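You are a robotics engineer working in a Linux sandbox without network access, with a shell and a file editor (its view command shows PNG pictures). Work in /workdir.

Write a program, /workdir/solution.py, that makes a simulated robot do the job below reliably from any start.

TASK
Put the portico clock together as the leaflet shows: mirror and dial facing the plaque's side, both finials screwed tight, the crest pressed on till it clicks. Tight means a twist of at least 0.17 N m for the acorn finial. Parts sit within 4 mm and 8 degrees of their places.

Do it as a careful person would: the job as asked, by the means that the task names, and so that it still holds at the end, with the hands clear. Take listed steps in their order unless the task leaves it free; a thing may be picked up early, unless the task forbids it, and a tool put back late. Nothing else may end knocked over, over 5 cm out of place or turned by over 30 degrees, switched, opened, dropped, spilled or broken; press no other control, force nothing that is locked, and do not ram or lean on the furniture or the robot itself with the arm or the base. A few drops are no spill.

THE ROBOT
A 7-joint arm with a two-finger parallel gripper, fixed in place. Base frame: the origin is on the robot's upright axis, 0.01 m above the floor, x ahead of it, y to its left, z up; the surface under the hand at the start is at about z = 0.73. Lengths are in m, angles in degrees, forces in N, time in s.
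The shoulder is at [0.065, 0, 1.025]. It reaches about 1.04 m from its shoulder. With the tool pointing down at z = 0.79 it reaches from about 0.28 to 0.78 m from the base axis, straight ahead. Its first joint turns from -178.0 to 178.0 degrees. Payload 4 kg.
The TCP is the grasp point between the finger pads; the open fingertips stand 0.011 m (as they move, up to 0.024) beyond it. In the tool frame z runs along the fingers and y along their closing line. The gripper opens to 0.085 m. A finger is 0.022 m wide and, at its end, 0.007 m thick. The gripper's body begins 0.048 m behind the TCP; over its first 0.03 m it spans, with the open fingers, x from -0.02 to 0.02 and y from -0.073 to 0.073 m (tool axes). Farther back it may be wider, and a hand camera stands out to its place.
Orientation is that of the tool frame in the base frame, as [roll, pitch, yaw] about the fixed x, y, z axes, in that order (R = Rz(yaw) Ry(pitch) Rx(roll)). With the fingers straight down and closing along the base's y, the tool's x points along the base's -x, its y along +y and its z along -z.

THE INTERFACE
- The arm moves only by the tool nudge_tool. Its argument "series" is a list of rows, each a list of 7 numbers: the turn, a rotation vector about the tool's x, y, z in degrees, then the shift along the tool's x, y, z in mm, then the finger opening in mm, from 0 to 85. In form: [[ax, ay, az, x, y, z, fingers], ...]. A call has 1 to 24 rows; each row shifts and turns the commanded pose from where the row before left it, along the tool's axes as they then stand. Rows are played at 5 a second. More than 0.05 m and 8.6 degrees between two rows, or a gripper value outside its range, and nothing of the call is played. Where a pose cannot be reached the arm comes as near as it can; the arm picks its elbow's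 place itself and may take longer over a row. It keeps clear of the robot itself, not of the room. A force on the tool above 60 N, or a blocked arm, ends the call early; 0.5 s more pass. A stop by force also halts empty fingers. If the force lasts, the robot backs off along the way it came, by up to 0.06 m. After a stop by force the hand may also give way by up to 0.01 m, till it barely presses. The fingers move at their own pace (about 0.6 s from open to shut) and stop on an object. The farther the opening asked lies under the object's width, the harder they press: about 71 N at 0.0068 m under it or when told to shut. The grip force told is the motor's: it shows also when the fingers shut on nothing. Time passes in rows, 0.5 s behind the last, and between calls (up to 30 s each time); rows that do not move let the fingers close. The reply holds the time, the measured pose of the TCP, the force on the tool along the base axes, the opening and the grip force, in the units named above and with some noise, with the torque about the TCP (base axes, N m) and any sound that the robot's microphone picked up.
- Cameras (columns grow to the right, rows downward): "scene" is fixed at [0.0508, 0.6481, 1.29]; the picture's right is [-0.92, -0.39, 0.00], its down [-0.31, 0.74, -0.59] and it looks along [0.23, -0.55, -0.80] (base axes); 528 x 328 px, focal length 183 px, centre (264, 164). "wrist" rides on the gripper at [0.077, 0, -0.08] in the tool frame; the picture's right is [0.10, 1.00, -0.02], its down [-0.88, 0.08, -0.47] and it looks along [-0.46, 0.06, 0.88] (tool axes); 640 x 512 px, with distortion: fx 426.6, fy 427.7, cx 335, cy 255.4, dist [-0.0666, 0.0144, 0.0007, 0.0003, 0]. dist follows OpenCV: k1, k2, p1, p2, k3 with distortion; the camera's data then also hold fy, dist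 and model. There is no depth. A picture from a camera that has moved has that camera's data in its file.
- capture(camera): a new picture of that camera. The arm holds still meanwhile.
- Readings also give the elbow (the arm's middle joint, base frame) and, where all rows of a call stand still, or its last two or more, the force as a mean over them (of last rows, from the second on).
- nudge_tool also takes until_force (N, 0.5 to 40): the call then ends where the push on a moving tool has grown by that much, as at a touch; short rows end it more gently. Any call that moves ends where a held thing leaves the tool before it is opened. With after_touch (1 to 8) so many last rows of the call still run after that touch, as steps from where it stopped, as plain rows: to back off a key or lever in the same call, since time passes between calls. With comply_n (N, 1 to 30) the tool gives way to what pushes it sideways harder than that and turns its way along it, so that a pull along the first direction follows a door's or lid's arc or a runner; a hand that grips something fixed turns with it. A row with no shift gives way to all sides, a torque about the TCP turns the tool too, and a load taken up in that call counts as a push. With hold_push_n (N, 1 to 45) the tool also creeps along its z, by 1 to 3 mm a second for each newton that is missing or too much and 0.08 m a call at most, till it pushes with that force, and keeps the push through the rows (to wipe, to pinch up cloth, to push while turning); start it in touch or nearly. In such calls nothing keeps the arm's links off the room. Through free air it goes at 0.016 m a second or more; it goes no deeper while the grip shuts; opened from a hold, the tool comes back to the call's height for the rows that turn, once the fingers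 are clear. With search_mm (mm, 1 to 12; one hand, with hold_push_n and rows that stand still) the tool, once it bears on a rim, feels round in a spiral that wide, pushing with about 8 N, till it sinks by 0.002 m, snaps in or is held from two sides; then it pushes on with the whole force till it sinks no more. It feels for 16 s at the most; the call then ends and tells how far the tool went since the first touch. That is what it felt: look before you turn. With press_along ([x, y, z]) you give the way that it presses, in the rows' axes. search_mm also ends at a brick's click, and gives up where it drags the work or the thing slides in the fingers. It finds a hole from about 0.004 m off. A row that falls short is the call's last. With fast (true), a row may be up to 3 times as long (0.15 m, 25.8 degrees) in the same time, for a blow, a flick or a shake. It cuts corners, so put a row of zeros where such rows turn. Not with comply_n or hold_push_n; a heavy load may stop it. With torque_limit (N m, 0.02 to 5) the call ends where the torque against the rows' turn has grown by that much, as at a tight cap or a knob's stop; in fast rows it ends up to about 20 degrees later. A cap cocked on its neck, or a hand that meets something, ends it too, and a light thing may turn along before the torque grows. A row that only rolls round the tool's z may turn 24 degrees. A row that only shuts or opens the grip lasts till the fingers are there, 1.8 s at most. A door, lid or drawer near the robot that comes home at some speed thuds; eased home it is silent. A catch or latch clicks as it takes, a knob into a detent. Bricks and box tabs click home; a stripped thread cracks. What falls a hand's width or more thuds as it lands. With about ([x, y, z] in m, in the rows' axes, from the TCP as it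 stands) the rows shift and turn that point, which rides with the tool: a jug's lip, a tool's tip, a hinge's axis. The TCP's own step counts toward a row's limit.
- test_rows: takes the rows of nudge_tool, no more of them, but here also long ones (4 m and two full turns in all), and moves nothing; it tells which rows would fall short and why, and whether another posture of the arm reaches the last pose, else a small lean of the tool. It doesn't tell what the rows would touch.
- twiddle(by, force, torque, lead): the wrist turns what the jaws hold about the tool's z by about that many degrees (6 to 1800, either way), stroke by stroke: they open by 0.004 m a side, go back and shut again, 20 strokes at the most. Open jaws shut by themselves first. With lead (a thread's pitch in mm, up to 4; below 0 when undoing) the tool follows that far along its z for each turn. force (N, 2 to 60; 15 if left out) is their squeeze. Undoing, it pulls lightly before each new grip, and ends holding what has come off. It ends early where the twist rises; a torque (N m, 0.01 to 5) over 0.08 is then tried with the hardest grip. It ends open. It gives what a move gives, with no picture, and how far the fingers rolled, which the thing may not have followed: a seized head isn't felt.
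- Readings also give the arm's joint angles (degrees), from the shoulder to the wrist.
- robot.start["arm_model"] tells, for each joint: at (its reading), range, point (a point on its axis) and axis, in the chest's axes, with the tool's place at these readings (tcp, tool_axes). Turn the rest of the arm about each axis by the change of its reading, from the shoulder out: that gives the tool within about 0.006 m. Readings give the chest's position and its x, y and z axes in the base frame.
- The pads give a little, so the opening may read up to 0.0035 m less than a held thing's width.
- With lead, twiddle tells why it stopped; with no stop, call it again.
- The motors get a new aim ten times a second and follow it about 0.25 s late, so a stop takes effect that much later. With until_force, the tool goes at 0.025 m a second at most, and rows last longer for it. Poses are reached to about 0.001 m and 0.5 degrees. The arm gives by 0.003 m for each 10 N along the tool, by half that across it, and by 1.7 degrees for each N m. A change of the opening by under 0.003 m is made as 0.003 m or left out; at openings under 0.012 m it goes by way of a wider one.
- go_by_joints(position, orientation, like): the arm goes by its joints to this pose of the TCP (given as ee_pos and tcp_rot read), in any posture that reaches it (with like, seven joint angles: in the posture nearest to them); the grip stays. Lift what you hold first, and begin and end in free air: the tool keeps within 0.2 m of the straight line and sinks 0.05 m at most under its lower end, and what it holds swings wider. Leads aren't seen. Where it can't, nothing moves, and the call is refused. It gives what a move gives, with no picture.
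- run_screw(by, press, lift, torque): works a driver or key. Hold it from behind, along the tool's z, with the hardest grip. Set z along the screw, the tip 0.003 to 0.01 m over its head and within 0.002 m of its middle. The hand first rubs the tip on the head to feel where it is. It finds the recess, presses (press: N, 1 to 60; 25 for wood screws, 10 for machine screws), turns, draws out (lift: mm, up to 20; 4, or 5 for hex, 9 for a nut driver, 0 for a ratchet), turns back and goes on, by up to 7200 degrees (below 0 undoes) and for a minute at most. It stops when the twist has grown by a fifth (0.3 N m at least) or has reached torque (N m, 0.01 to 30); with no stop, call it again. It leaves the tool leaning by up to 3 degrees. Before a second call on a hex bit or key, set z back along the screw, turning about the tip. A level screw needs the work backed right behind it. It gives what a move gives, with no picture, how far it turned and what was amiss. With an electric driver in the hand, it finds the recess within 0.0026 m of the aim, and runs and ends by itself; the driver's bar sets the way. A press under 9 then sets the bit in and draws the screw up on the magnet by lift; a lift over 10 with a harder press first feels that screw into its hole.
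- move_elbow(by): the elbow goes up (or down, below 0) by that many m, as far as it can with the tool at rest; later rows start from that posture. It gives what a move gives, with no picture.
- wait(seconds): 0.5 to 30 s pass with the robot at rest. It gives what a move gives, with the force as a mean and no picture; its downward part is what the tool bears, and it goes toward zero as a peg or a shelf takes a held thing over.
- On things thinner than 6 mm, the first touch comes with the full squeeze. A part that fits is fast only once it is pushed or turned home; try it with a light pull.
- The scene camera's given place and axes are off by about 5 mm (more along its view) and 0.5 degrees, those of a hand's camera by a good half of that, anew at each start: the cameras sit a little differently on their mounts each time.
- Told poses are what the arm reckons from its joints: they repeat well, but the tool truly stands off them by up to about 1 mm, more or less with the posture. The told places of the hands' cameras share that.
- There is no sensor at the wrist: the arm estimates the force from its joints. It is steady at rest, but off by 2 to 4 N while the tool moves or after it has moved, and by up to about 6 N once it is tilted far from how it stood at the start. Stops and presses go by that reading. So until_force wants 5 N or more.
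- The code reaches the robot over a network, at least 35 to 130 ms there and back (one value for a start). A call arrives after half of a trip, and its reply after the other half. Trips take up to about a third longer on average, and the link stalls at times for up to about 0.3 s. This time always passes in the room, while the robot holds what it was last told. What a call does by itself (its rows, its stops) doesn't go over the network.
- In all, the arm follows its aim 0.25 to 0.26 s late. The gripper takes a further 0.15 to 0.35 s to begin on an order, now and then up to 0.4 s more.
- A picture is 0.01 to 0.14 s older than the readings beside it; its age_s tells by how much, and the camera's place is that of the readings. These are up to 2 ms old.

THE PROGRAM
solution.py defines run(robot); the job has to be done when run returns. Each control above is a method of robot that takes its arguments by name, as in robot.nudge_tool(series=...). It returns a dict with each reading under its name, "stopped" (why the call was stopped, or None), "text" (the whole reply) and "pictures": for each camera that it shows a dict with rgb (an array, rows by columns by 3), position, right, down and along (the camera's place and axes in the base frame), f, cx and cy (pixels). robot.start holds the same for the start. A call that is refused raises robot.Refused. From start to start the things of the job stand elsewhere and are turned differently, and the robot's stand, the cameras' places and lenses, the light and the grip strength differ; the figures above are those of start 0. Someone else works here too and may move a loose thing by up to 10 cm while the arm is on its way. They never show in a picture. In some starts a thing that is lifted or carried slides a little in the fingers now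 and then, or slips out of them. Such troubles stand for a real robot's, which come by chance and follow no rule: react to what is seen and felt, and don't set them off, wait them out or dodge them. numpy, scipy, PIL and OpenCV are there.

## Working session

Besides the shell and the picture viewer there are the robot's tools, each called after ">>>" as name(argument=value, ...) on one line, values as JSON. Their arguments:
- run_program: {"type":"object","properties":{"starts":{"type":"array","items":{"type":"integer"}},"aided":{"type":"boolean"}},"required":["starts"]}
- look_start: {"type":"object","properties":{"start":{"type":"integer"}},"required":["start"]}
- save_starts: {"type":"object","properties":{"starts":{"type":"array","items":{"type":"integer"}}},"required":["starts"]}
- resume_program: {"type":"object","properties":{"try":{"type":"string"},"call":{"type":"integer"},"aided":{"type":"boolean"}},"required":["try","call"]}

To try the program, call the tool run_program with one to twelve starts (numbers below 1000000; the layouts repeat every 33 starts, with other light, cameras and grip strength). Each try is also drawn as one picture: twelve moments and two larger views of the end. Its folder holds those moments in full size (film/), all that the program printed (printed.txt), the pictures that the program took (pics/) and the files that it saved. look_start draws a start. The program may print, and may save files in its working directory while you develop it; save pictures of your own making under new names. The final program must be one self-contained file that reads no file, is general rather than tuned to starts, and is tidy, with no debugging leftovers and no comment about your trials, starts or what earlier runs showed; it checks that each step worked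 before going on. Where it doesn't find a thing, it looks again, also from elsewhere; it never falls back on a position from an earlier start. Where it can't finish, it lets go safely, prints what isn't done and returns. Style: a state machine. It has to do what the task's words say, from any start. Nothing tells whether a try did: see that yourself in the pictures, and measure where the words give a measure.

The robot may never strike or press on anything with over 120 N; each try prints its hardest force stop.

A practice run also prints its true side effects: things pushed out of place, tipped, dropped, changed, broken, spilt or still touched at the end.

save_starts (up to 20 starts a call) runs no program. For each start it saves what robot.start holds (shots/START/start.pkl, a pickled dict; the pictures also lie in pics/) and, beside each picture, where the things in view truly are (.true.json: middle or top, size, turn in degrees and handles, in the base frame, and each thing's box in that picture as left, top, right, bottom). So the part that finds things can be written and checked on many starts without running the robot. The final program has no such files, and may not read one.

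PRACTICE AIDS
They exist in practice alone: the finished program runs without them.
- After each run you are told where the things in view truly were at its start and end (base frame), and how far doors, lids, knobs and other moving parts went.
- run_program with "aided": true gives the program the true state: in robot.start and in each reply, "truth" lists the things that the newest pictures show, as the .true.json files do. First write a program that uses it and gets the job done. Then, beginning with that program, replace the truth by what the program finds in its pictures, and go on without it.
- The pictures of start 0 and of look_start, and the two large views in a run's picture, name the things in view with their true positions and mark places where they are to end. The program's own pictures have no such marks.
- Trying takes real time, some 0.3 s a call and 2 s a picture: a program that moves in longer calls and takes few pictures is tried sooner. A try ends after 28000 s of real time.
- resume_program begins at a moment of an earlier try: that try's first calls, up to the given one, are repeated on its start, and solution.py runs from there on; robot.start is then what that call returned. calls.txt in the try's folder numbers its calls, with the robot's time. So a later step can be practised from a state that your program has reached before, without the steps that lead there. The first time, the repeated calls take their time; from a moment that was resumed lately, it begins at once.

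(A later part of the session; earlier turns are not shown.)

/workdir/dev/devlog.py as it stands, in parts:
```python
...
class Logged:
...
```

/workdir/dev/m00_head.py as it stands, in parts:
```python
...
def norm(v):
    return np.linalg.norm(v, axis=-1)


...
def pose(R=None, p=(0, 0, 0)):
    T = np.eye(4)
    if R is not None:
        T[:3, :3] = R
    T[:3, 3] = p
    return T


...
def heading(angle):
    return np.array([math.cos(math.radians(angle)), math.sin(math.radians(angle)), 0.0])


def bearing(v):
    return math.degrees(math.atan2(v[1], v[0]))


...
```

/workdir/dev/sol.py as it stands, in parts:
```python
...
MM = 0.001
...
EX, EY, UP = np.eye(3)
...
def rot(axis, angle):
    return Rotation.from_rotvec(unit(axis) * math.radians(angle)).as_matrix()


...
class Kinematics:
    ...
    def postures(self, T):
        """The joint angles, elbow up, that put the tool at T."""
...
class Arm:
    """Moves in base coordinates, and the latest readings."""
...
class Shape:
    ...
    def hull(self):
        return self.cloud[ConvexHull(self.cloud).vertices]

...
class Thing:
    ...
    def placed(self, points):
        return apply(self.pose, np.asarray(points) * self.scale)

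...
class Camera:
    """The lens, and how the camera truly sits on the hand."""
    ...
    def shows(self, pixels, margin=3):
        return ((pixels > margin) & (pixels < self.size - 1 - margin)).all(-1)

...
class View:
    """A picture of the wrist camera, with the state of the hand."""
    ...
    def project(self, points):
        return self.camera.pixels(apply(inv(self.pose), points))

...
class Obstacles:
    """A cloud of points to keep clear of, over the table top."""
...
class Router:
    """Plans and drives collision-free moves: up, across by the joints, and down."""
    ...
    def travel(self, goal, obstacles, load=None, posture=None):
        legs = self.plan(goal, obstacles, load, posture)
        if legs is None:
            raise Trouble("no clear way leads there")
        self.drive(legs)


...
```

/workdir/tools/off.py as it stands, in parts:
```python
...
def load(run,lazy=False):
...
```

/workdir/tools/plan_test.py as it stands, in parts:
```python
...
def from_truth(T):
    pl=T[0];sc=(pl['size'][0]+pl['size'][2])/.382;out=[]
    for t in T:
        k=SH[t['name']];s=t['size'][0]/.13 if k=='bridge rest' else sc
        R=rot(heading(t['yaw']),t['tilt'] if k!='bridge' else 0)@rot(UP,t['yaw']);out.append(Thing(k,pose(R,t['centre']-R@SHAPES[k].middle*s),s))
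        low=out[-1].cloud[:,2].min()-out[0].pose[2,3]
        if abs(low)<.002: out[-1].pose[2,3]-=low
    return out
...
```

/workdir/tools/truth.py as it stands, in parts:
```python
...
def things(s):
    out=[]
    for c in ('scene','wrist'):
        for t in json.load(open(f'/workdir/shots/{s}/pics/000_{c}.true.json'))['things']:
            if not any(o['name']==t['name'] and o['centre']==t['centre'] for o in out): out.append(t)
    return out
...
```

```bash
cd /workdir && cat solution.py; cat tools/off.py tools/truth.py tools/mont.py tools/plan_test.py tools/lay.py; ls shots/0 shots/0/pics runs/007_start3 | head -50
```

```text
import sys;sys.path.insert(0,'/workdir/dev');sys.path.insert(0,'/workdir/tools')
from sol import *
from devlog import *
def run(robot):
    robot=Logged(robot); arm=Arm(robot); ro=Router(arm); k=arm.kinematics; things={}
    def cap():
        r=robot.capture(camera='wrist')
        for t in r['truth']: things[t['name']+str(np.round(t['centre'][:2],2))]=t
    for t in robot.truth: things[t['name']+str(np.round(t['centre'][:2],2))]=t
    w=robot.start['pictures']['wrist']; C=inv(arm.pose)@pose(np.array([w['right'],w['down'],w['along']]).T,w['position'])
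    def tool(az,r,z,tilt,yaw): return pose(rot(UP,az)@rot(EY,180-tilt)@rot(UP,yaw),k.shoulder*[1,1,0]+heading(az)*r+UP*z)
    ob=Obstacles(np.array([[2,2,2.]]),0.95)
    az=[90,68,45,22,0]
    if bearing(arm.pose[:3,3])<45: az=az[::-1]
    for T in [tool(a,0.42,1.07,0,20) for a in az]+[tool(a,0.72,1.08,25,160) for a in np.linspace(az[-1],az[0],6)]:
        ro.travel(T,ob); cap()
    z0=[t for t in things.values() if 'plinth' in t['name']][0]['foot_top_z'][0]
    pts=[]
    for t in things.values():
        sz=np.array(t['size'])*500
        if t['tilt']>30: sz[:2]=sz.max()
        pts.append(apply(pose(rot(UP,t['yaw']),[*t['centre'][:2],z0]),Shape(Block('x',sz[0],sz[1],(0,(t['foot_top_z'][1]-z0)*1000))).cloud))
    log([t['name'] for t in things.values()])
    ob=Obstacles(np.concatenate(pts),z0)
    done=set()
    for t in sorted(things.values(),key=lambda t:abs(np.hypot(*t['centre'][:2])-0.68)):
        if t['name'] not in done and t['name']!='leaflet': done.add(t['name']); t['use']=1
    for t in sorted([t for t in things.values() if 'use' in t],key=lambda t:bearing(t['centre'])):
        c=np.array(t['centre']); d=0.135+max(t['size'])*0.75; n=0; used=[]
        for el,a in [(25,0),(28,60),(28,-60),(35,30),(35,-30),(45,0),(45,90),(45,-90),(55,90),(55,-90),(89,0),(55,180),(65,180)]:
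            al=heading(bearing(c)+a)*np.cos(np.radians(el))-UP*np.sin(np.radians(el))
            if any(angle_between(al,u)<35 for u in used): continue
            for spin in (0,180,90,-90) if el>40 else (180,160,200,90,-90,0):
                right=heading(bearing(c)+a+90); R=np.array([right,np.cross(al,right),al]).T@rot(UP,spin)@rot(EX,-7)
                T=pose(R,c-d*al)@inv(C); u,_,vt=np.linalg.svd(T[:3,:3]); T[:3,:3]=u@vt
                qs=k.postures(T)
                if not qs or ro.room((T,qs[0]),ob,None)<0.02: continue
                legs=ro.plan(T,ob)
                if legs:
                    log('LOOK',t['name'],el,a,spin,np.round(legs[2][-1][1]))
                    try: ro.drive(legs)
                    except Trouble as e: log('TROUBLE',e); continue
                    cap(); used.append(al); break
"""offline helpers"""
import sys,glob,pickle,re,os
sys.path[:0]=['/workdir/dev','/workdir/tools']
from sol import *
from mont import mont
np.set_printoptions(precision=2,suppress=True,linewidth=200)
SH={'clock plinth':'plinth','round column base':'base','alabaster column':'column','square capital':'capital','clock bridge':'bridge','clock mirror':'mirror','blue urn':'urn','clock drum':'drum','acorn finial':'finial','pine cone crest':'crest','mirror holder':'mirror holder','bridge rest':'bridge rest','movement holder':'movement holder','leaflet':'leaflet'}
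def load(run,lazy=False):
    d=f'/workdir/runs/{run}';recs=[]
    with open(d+'/views.pk','rb') as f:
        while True:
            try: recs.append(pickle.load(f))
            except EOFError: break
    fs=sorted(glob.glob(d+'/pics/*_wrist.png'),key=lambda f:int(os.path.basename(f).split('_')[0]))[-len(recs):]
    views=[];cam=None
    for (n,p,r,tr),f in zip(recs,fs):
        p['rgb']=cv2.imread(f)[...,::-1].copy()
        T=pose(Rotation.from_euler('xyz',r['tcp_rot'],degrees=True).as_matrix(),r['ee_pos'])
        cam=cam or Camera(p,T)
        v=View(p,cam,r['grip_width']);v.truth=tr;v.call=n;v.reading=r;v.file=f;views.append(v)
    return cam,views
def looks(run):
    out={};cur=None
    for l in open(f'/workdir/runs/{run}/log.txt'):
        if l.startswith('LOOK'): cur=SH.get(re.match(r'LOOK (.+?) \d',l)[1],'other')
        m=re.search(r'capture v(\d+)',l)
        if m: out.setdefault(cur,[]).append(int(m[1]))
    return out
def show(E): return np.r_[E[:3,3]*1e3,rotvec(E[:3,:3])]
def crop(v,things,size=420,centre=None,rad=None,gain=1.0,draw=True,others=()):
    c=things[0].middle if centre is None else centre; rad=rad or things[0].radius*1.15
    p=v.project(c); r=rad/apply(inv(v.pose),c)[2]*v.camera.focal[0]; k=size/2/r
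    im=cv2.warpAffine(v.rgb[...,::-1],np.array([[k,0,size/2-k*p[0]],[0,k,size/2-k*p[1]]]),(size,size),flags=cv2.INTER_CUBIC)
    im=np.uint8(np.clip(255*(im/255.*gain)**0.8,0,255))
    for t in things if draw else ():
        pts=t.placed(t.shape.edges(t.local(v.eye),rad/40)[0]);pts=pts[in_sight(pts,v,[o for o in [*things,*others] if o is not t])]
        for q in (v.project(pts)-p)*k+size/2:
            if 0<=q[0]<size-1 and 0<=q[1]<size-1: im[int(q[1]):int(q[1])+2,int(q[0]):int(q[0])+2]=(255,255,0)
    return im
import json,sys,pickle
def things(s):
    out=[]
    for c in ('scene','wrist'):
        for t in json.load(open(f'/workdir/shots/{s}/pics/000_{c}.true.json'))['things']:
            if not any(o['name']==t['name'] and o['centre']==t['centre'] for o in out): out.append(t)
    return out
if __name__=='__main__':
    for s in sys.argv[1:]:
        d=pickle.load(open(f'/workdir/shots/{s}/start.pkl','rb'))
        print('==',s,d['ee_pos'],d['tcp_rot'],d['pictures']['scene']['position'],d['pictures']['scene']['f'],d['pictures']['scene']['rgb'].shape,d['pictures']['wrist']['f'],d['pictures']['wrist']['rgb'].shape)
        for t in things(s): print('  ',{k:v for k,v in t.items() if k!='box'}.values().__repr__()[12:])
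import sys,cv2,numpy as np
def mont(files,out,cols,scale=1.0,labels=None):
    ims=[cv2.imread(f) if isinstance(f,str) else f for f in files]
    ims=[cv2.resize(i,None,fx=scale,fy=scale,interpolation=cv2.INTER_CUBIC if scale>1 else cv2.INTER_AREA) for i in ims]
    h=max(i.shape[0] for i in ims);w=max(i.shape[1] for i in ims)
    rows=(len(ims)+cols-1)//cols
    M=np.zeros((rows*h,cols*w,3),np.uint8)
    for k,i in enumerate(ims):
        if labels: cv2.putText(i,str(labels[k]),(3,14),0,0.5,(0,255,255),1)
        M[k//cols*h:k//cols*h+i.shape[0],k%cols*w:k%cols*w+i.shape[1]]=i
    cv2.imwrite(out,M)
if __name__=='__main__':
    fs=sys.argv[4:]
    mont(fs,sys.argv[1],int(sys.argv[2]),float(sys.argv[3]),[f.replace('/pics','').replace('.png','')[-24:] for f in fs])
from off import *
from truth import things
import time
def from_truth(T):
    pl=T[0];sc=(pl['size'][0]+pl['size'][2])/.382;out=[]
    for t in T:
        k=SH[t['name']];s=t['size'][0]/.13 if k=='bridge rest' else sc
        R=rot(heading(t['yaw']),t['tilt'] if k!='bridge' else 0)@rot(UP,t['yaw']);out.append(Thing(k,pose(R,t['centre']-R@SHAPES[k].middle*s),s))
        low=out[-1].cloud[:,2].min()-out[0].pose[2,3]
        if abs(low)<.002: out[-1].pose[2,3]-=low
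    return out
if __name__=='__main__':
  for s in sys.argv[1:]:
    class R: start=pickle.load(open(f'/workdir/shots/{s}/start.pkl','rb'))
    arm=Arm(R);gp=GraspPlanner(Router(arm));W=from_truth(things(s));clock=W.pop(0);z0=clock.pose[2,3]
    for step in sum(LEAFLET,[]):
        c=[t for t in W if t.kind==step.kind]
        if c:
            th=c[0];W.remove(th);t0=time.time();ob=Obstacles(np.concatenate([t.cloud for t in W+[clock]]),z0)
            tg=[clock.pose@pose(rot(UP,a),np.array(step.seat)*MM*clock.scale) for a in step.turns]
            tr=gp.transfer(th,tg,ob,(step.mouth-step.seat[2]+12)*MM)
            print(s,step.kind,round(time.time()-t0,1),tr and (np.round([tr.cost,tr.grasp.width*1e3,angle_between(tr.pick.pose[:3,2],-UP),angle_between(tr.place.pose[:3,2],-UP),tr.pick.cost,tr.place.cost],1),tr.pick.posture.round(),tr.place.posture.round()))
        clock.shape=clock.shape.joined(SHAPES[step.kind],pose(None,np.array(step.seat)*MM))
import sys;sys.path.insert(0,'tools')
from truth import things
import numpy as np,cv2,os
short={'clock plinth':'PL','round column base':'b','alabaster column':'C','square capital':'q','clock bridge':'BR','clock mirror':'M','blue urn':'U','clock drum':'D','acorn finial':'f','pine cone crest':'cr','mirror holder':'mh','bridge rest':'rest','movement holder':'dh'}
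ims=[]
for s in range(33):
    T=things(s)
    line=f'{s}: '
    for t in T:
        n=short[t['name']];c=t['centre'];r=np.hypot(c[0],c[1])
        z0=T[0]['foot_top_z'][0]
        if n=='PL': line+=f"PL({c[0]},{c[1]}) r{r:.2f} yaw{t['yaw']:.0f} s{t['size'][0]} z{z0}|"
        elif n in('mh','rest','dh'): pass
        else:
            odd=(t['tilt']!={'f':102,'cr':83}.get(n,0)) or r>0.78 or (n in'bCqUD' and t['foot_top_z'][0]-z0>0.003) or (n in('f','cr') and c[2]-z0>0.014) or n=='BR'
            if odd: line+=f" {n}[r{r:.2f} t{t['tilt']} z{(c[2] if n in('f','cr','BR') else t['foot_top_z'][0])-z0:.3f}]"
    print(line,len(T))
    im=np.full((330,330,3),255,np.uint8)
    P=lambda x,y:(int((x+0.15)*280),int(330-(y+0.25)*280))
    cv2.circle(im,P(0,0),4,(0,0,0),-1);cv2.circle(im,P(0,0),int(.78*280),(200,200,200),1)
    for t in T:
        c=t['centre'];a=np.radians(t['yaw']);R=np.array([[np.cos(a),-np.sin(a)],[np.sin(a),np.cos(a)]])
        pts=[P(*(np.array(c[:2])+R@np.array([i*t['size'][0]/2,j*t['size'][1]/2]))) for i,j in((1,1),(1,-1),(-1,-1),(-1,1))]
        n=short[t['name']]
        cv2.polylines(im,[np.array(pts)],True,(0,0,255) if n in('f','cr') else (0,0,0),1)
        cv2.putText(im,n,(pts[0][0]+2,pts[0][1]),0,0.35,(255,0,0),1)
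    cv2.putText(im,str(s),(3,15),0,0.5,(0,0,0),1);ims.append(im)
from mont import mont
mont(ims,'view/lay.png',6)
runs/007_start3:
calls.txt
err.npy
film
film.png
log.txt
pics
printed.txt
solution.py
views.pk

shots/0:
pics
start.pkl

shots/0/pics:
000_scene.json
000_scene.png
000_scene.true.json
000_wrist.json
000_wrist.png
000_wrist.true.json
```

View /workdir/start0/pics/000_scene.png

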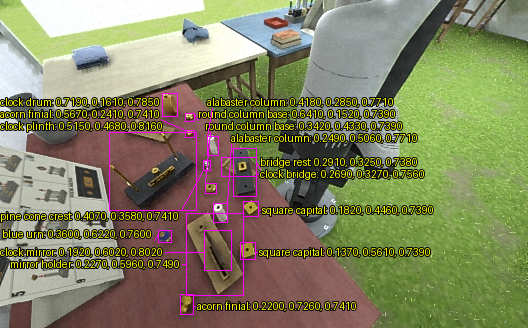

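```bash
cd /workdir && ls runs/007_start3/pics | wc -l && python3 tools/mont.py view/a.png 4 0.6 $(ls runs/007_start3/pics/*_wrist.png | head -12)
```

```text
126
```

View /workdir/view/a.png

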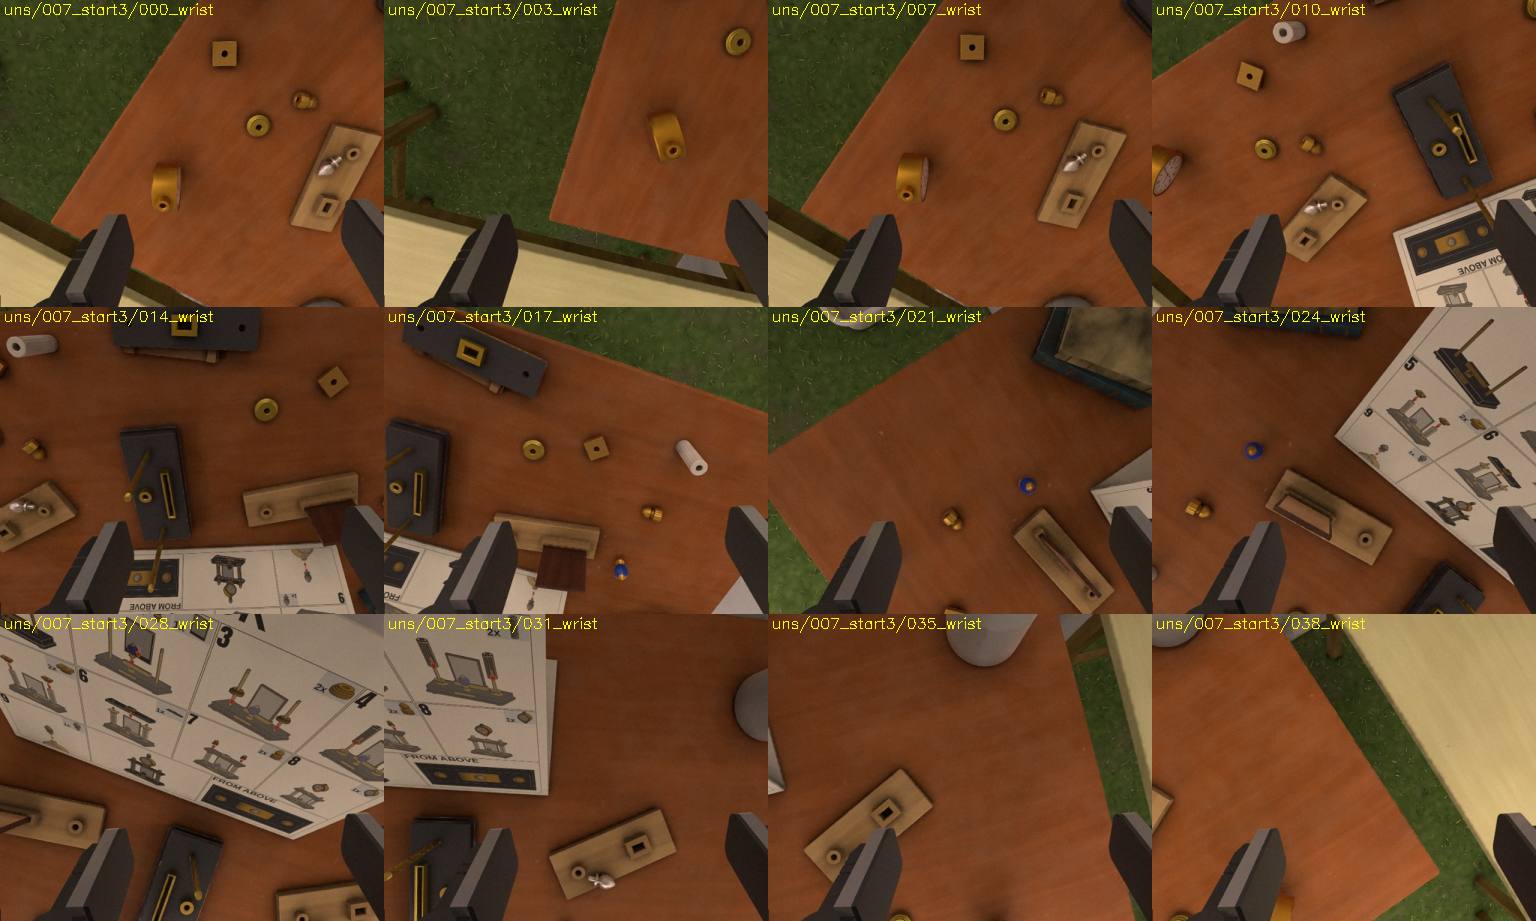

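```bash
cd /workdir && cat > tools/cover.py <<'E'
from off import *
from truth import things
from plan_test import from_truth
import collections
def tool(k,az,r,z,tilt,yaw): return pose(rot(UP,az)@rot(EY,180-tilt)@rot(UP,yaw),k.shoulder*[1,1,0]+heading(az)*r+UP*z)
S={'old':[(a,.42,1.07,0,20) for a in (90,68,45,22,0)]+[(a,.72,1.08,25,160) for a in np.linspace(0,90,6)],
 'b':[(a,.50,1.08,0,20) for a in np.linspace(88,0,6)]+[(a,.66,1.09,15,160) for a in np.linspace(0,90,6)],
 'c':[(a,.45,1.08,0,0) for a in np.linspace(88,0,6)]+[(a,.70,1.09,20,165) for a in np.linspace(0,88,6)],
 'd':[(a,.40,1.08,0,0) for a in np.linspace(88,0,6)]+[(a,.62,1.09,5,0) for a in np.linspace(0,88,7)],
 'e':[(a,.36,1.08,-10,0) for a in np.linspace(88,0,6)]+[(a,.60,1.09,0,0) for a in np.linspace(0,88,7)],
}
for name,sv in S.items():
  for op in (0.085,0.0):
    cnt=collections.Counter();bad=[]
    for s in range(33):
        st=pickle.load(open(f'/workdir/shots/{s}/start.pkl','rb'))
        class R: start=st
        arm=Arm(R);cam=Camera(st['pictures']['wrist'],arm.pose);W=from_truth(things(s))
        v=View(st['pictures']['wrist'],cam,op);fm=v.finger_mask;n=np.zeros(len(W),int);reach=True
        for a in sv:
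            T=tool(arm.kinematics,*a);v.told=T@cam.told_mount;reach&=bool(arm.kinematics.postures(T))
            for i,t in enumerate(W):
                p=v.project(t.placed(t.shape.hull));ok=cam.shows(p);q=p[ok].astype(int);ok[ok]=~fm[q[:,1],q[:,0]]
                n[i]+=ok.mean()>.8
        cnt.update(n.tolist());bad+=[(s,t.kind) for t,m in zip(W,n) if m<2]
        if name=='old' and op==0:
            c=W[0];d=[norm((c.placed([x*MM,0,0])-arm.kinematics.shoulder)[:2]) for x in(-76,0,76)]
            if max(d)>.66: print(s,np.round(d,3).tolist(),end='; ')
    print('\n',name,op,reach,round(fm.mean(),2),sorted(cnt.items()),bad[:8])
E
cd tools && python3 cover.py
```

```text
 old 0.085 True 0.2 [(0, 3), (1, 42), (2, 145), (3, 174), (4, 89), (5, 41), (6, 5)] [(0, 'bridge rest'), (1, 'mirror'), (3, 'column'), (3, 'bridge'), (3, 'bridge rest'), (4, 'movement holder'), (5, 'plinth'), (5, 'mirror')]
0 [0.587, 0.653, 0.721]; 2 [0.76, 0.69, 0.619]; 5 [0.697, 0.622, 0.548]; 6 [0.722, 0.671, 0.626]; 8 [0.714, 0.644, 0.576]; 15 [0.523, 0.594, 0.664]; 17 [0.697, 0.69, 0.69]; 19 [0.579, 0.643, 0.71]; 21 [0.69, 0.617, 0.544]; 22 [0.538, 0.603, 0.669]; 32 [0.678, 0.678, 0.685]; 
 old 0.0 True 0.28 [(0, 38), (1, 91), (2, 171), (3, 142), (4, 47), (5, 9), (6, 1)] [(0, 'plinth'), (0, 'mirror'), (0, 'mirror holder'), (0, 'bridge rest'), (1, 'plinth'), (1, 'column'), (1, 'mirror'), (2, 'plinth')]

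 b 0.085 True 0.2 [(0, 25), (1, 10), (2, 37), (3, 78), (4, 122), (5, 130), (6, 62), (7, 29), (8, 6)] [(0, 'bridge'), (0, 'bridge rest'), (3, 'column'), (3, 'bridge'), (3, 'bridge rest'), (5, 'bridge'), (8, 'mirror'), (10, 'bridge rest')]

 b 0.0 True 0.28 [(0, 33), (1, 17), (2, 90), (3, 117), (4, 120), (5, 69), (6, 36), (7, 12), (8, 4), (9, 1)] [(0, 'bridge'), (0, 'bridge rest'), (3, 'column'), (3, 'bridge'), (3, 'bridge rest'), (4, 'plinth'), (4, 'bridge rest'), (5, 'plinth')]

 c 0.085 False 0.2 [(0, 21), (1, 8), (2, 62), (3, 109), (4, 113), (5, 114), (6, 57), (7, 15)] [(2, 'mirror'), (3, 'column'), (3, 'column'), (3, 'bridge'), (3, 'bridge rest'), (8, 'mirror'), (10, 'bridge rest'), (11, 'base')]

 c 0.0 False 0.28 [(0, 28), (1, 38), (2, 95), (3, 152), (4, 116), (5, 55), (6, 13), (7, 1), (8, 1)] [(0, 'plinth'), (0, 'bridge rest'), (2, 'plinth'), (2, 'column'), (3, 'column'), (3, 'column'), (3, 'bridge'), (3, 'mirror')]

 d 0.085 False 0.2 [(0, 3), (1, 14), (2, 44), (3, 152), (4, 158), (5, 57), (6, 48), (7, 18), (8, 4), (9, 1)] [(3, 'plinth'), (3, 'column'), (3, 'bridge'), (3, 'bridge rest'), (5, 'plinth'), (11, 'base'), (11, 'bridge'), (15, 'plinth')]

 d 0.0 False 0.28 [(0, 4), (1, 19), (2, 77), (3, 158), (4, 140), (5, 69), (6, 18), (7, 12), (8, 2)] [(3, 'plinth'), (3, 'column'), (3, 'bridge'), (3, 'bridge rest'), (4, 'drum'), (5, 'plinth'), (8, 'mirror'), (9, 'plinth')]

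 e 0.085 False 0.2 [(0, 3), (1, 12), (2, 51), (3, 122), (4, 158), (5, 91), (6, 36), (7, 21), (8, 5)] [(1, 'drum'), (3, 'plinth'), (4, 'drum'), (5, 'plinth'), (8, 'mirror'), (10, 'plinth'), (11, 'plinth'), (12, 'plinth')]

 e 0.0 False 0.28 [(0, 6), (1, 23), (2, 98), (3, 136), (4, 136), (5, 65), (6, 29), (7, 5), (8, 1)] [(1, 'drum'), (3, 'plinth'), (3, 'column'), (3, 'capital'), (3, 'drum'), (4, 'drum'), (5, 'plinth'), (6, 'plinth')]
```

```bash
cd /workdir/tools && cat > cover2.py <<'E'
from off import *
from truth import things
from plan_test import from_truth
def tool(k,az,r,z,tilt,yaw): return pose(rot(UP,az)@rot(EY,180-tilt)@rot(UP,yaw),k.shoulder*[1,1,0]+heading(az)*r+UP*z)
P=np.concatenate([t.placed(t.shape.hull[::max(1,len(t.shape.hull)//6)]) for s in range(33) for t in from_truth(things(s))])
st=pickle.load(open(f'/workdir/shots/0/start.pkl','rb'))
class R: start=st
arm=Arm(R);cam=Camera(st['pictures']['wrist'],arm.pose);v=View(st['pictures']['wrist'],cam,.085);fm=v.finger_mask;k=arm.kinematics
az=np.degrees(np.arctan2(P[:,1],P[:,0]-.06));r=norm(P[:,:2]-[.06,0]);print(np.percentile(az,[0,1,99,100]),np.percentile(r,[0,1,99,100]))
for lo in np.arange(.15,1,.1):
    m=(r>lo)&(r<lo+.1)
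    if m.any(): print(round(lo,2),m.sum(),az[m].min().round(),az[m].max().round())
print([ (s,round(bearing(np.array(pickle.load(open(f'/workdir/shots/{s}/start.pkl','rb'))['ee_pos'])))) for s in range(12)])
def sv(x,y1,y2): return [(a,x[2]/100,1.09,x[3],y1) for a in np.linspace(x[0],x[1],6)]+[(a,x[6]/100,1.09,x[7],y2) for a in np.linspace(x[4],x[5],7)]
def ev(x,y1,y2):
    n=np.zeros(len(P));m=n.copy()
    for a in sv(x,y1,y2):
        T=tool(k,*a);q=k.postures(T)
        if not q or q[0][3]<35: return 1e9,0
        v.told=T@cam.told_mount;p=v.project(P);ok=cam.shows(p);q=p[ok].astype(int);ok[ok]=~fm[q[:,1],q[:,0]]
        d=norm(P-v.eye);n+=ok*np.minimum(1,(.47/d)**2);m+=ok
    return np.exp(-n).mean(),np.bincount(m.astype(int))
rng=np.random.default_rng(0)
for y1,y2 in((90,-90),(-90,90),(60,-60),(120,-120),(45,135),(0,90),(90,90),(-45,90)):
    x=np.array([90,0,42,0,0,90,68,20.]);b=ev(x,y1,y2)[0]
    for i in range(500):
        z=(x+rng.normal(0,4,8)*(rng.random(8)<.4)).round();c=ev(z,y1,y2)[0]
        if c<b: x,b=z,c
    print(y1,y2,x,round(b,4),ev(x,y1,y2)[1])
E
python3 cover2.py
```

```text
[-15.9   -9.55  98.87 105.14] [0.28 0.32 0.82 0.93]
0.25 98 16.0 82.0
0.35 520 -2.0 97.0
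0.45 906 -11.0 102.0
0.55 960 -16.0 105.0
0.65 652 -13.0 91.0
0.75 209 -8.0 90.0
0.85 14 25.0 35.0
[(0, 84), (1, 7), (2, 76), (3, 16), (4, 12), (5, 10), (6, -16), (7, 51), (8, 20), (9, 5), (10, 74), (11, -6)]
90 -90 [100.  13.  52.   4. -12.  75.  47.  12.] 0.011 [  0   0   8  73 239 536 781 833 639 214  36]
-90 90 [ 77.  -6.  48.  11.   9. 100.  56.  -3.] 0.0104 [  0   0  10  59 204 550 761 914 611 228  22]
60 -60 [88.  3. 47.  1. -6. 86. 47.  6.] 0.0116 [   0    0    7  168  213  572 1021 1027  332   19]
120 -120 [96.  5. 51.  9. -3. 83. 63.  8.] 0.0118 [  0   0  11 110 345 424 708 682 578 388 111   2]
45 135 [99.  8. 48.  1.  7. 92. 60.  5.] 0.0112 [  0   0   8 151 266 770 487 572 546 389 170]
0 90 [90.  0. 42.  0.  0. 90. 68. 20.] 1000000000.0 0
90 90 [101.  13.  57.  -1.  13. 106.  47.   9.] 0.0104 [  0   0  19  98 234 621 672 831 423 367  84  10]
-45 90 [93.  3. 50. -2.  1. 98. 52.  5.] 0.011 [   0    0    5   55  319  817 1087  810  259    7]
```

```bash
cd /workdir && cp solution.py tools/closeups_solution.py && cat > solution.py <<'E'
import sys;sys.path.insert(0,'/workdir/dev');sys.path.insert(0,'/workdir/tools')
from sol import *
from devlog import *
def run(robot):
    robot=Logged(robot); arm=Arm(robot); ro=Router(arm); k=arm.kinematics
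    def tool(az,r,z,tilt,yaw): return pose(rot(UP,az)@rot(EY,180-tilt)@rot(UP,yaw),k.shoulder*[1,1,0]+heading(az)*r+UP*z)
    ob=Obstacles(np.array([[2,2,2.]]),0.95)
    arcs=[[tool(a,0.48,1.09,5,-90) for a in np.linspace(80,-8,6)],[tool(a,0.58,1.09,5,90) for a in np.linspace(8,100,6)]]
    if bearing(arm.pose[:3,3])<45: arcs=arcs[::-1]
    for T in arcs[0]+arcs[1]:
        ro.travel(T,ob); robot.capture(camera='wrist')
E
```

```text
(no output)
```

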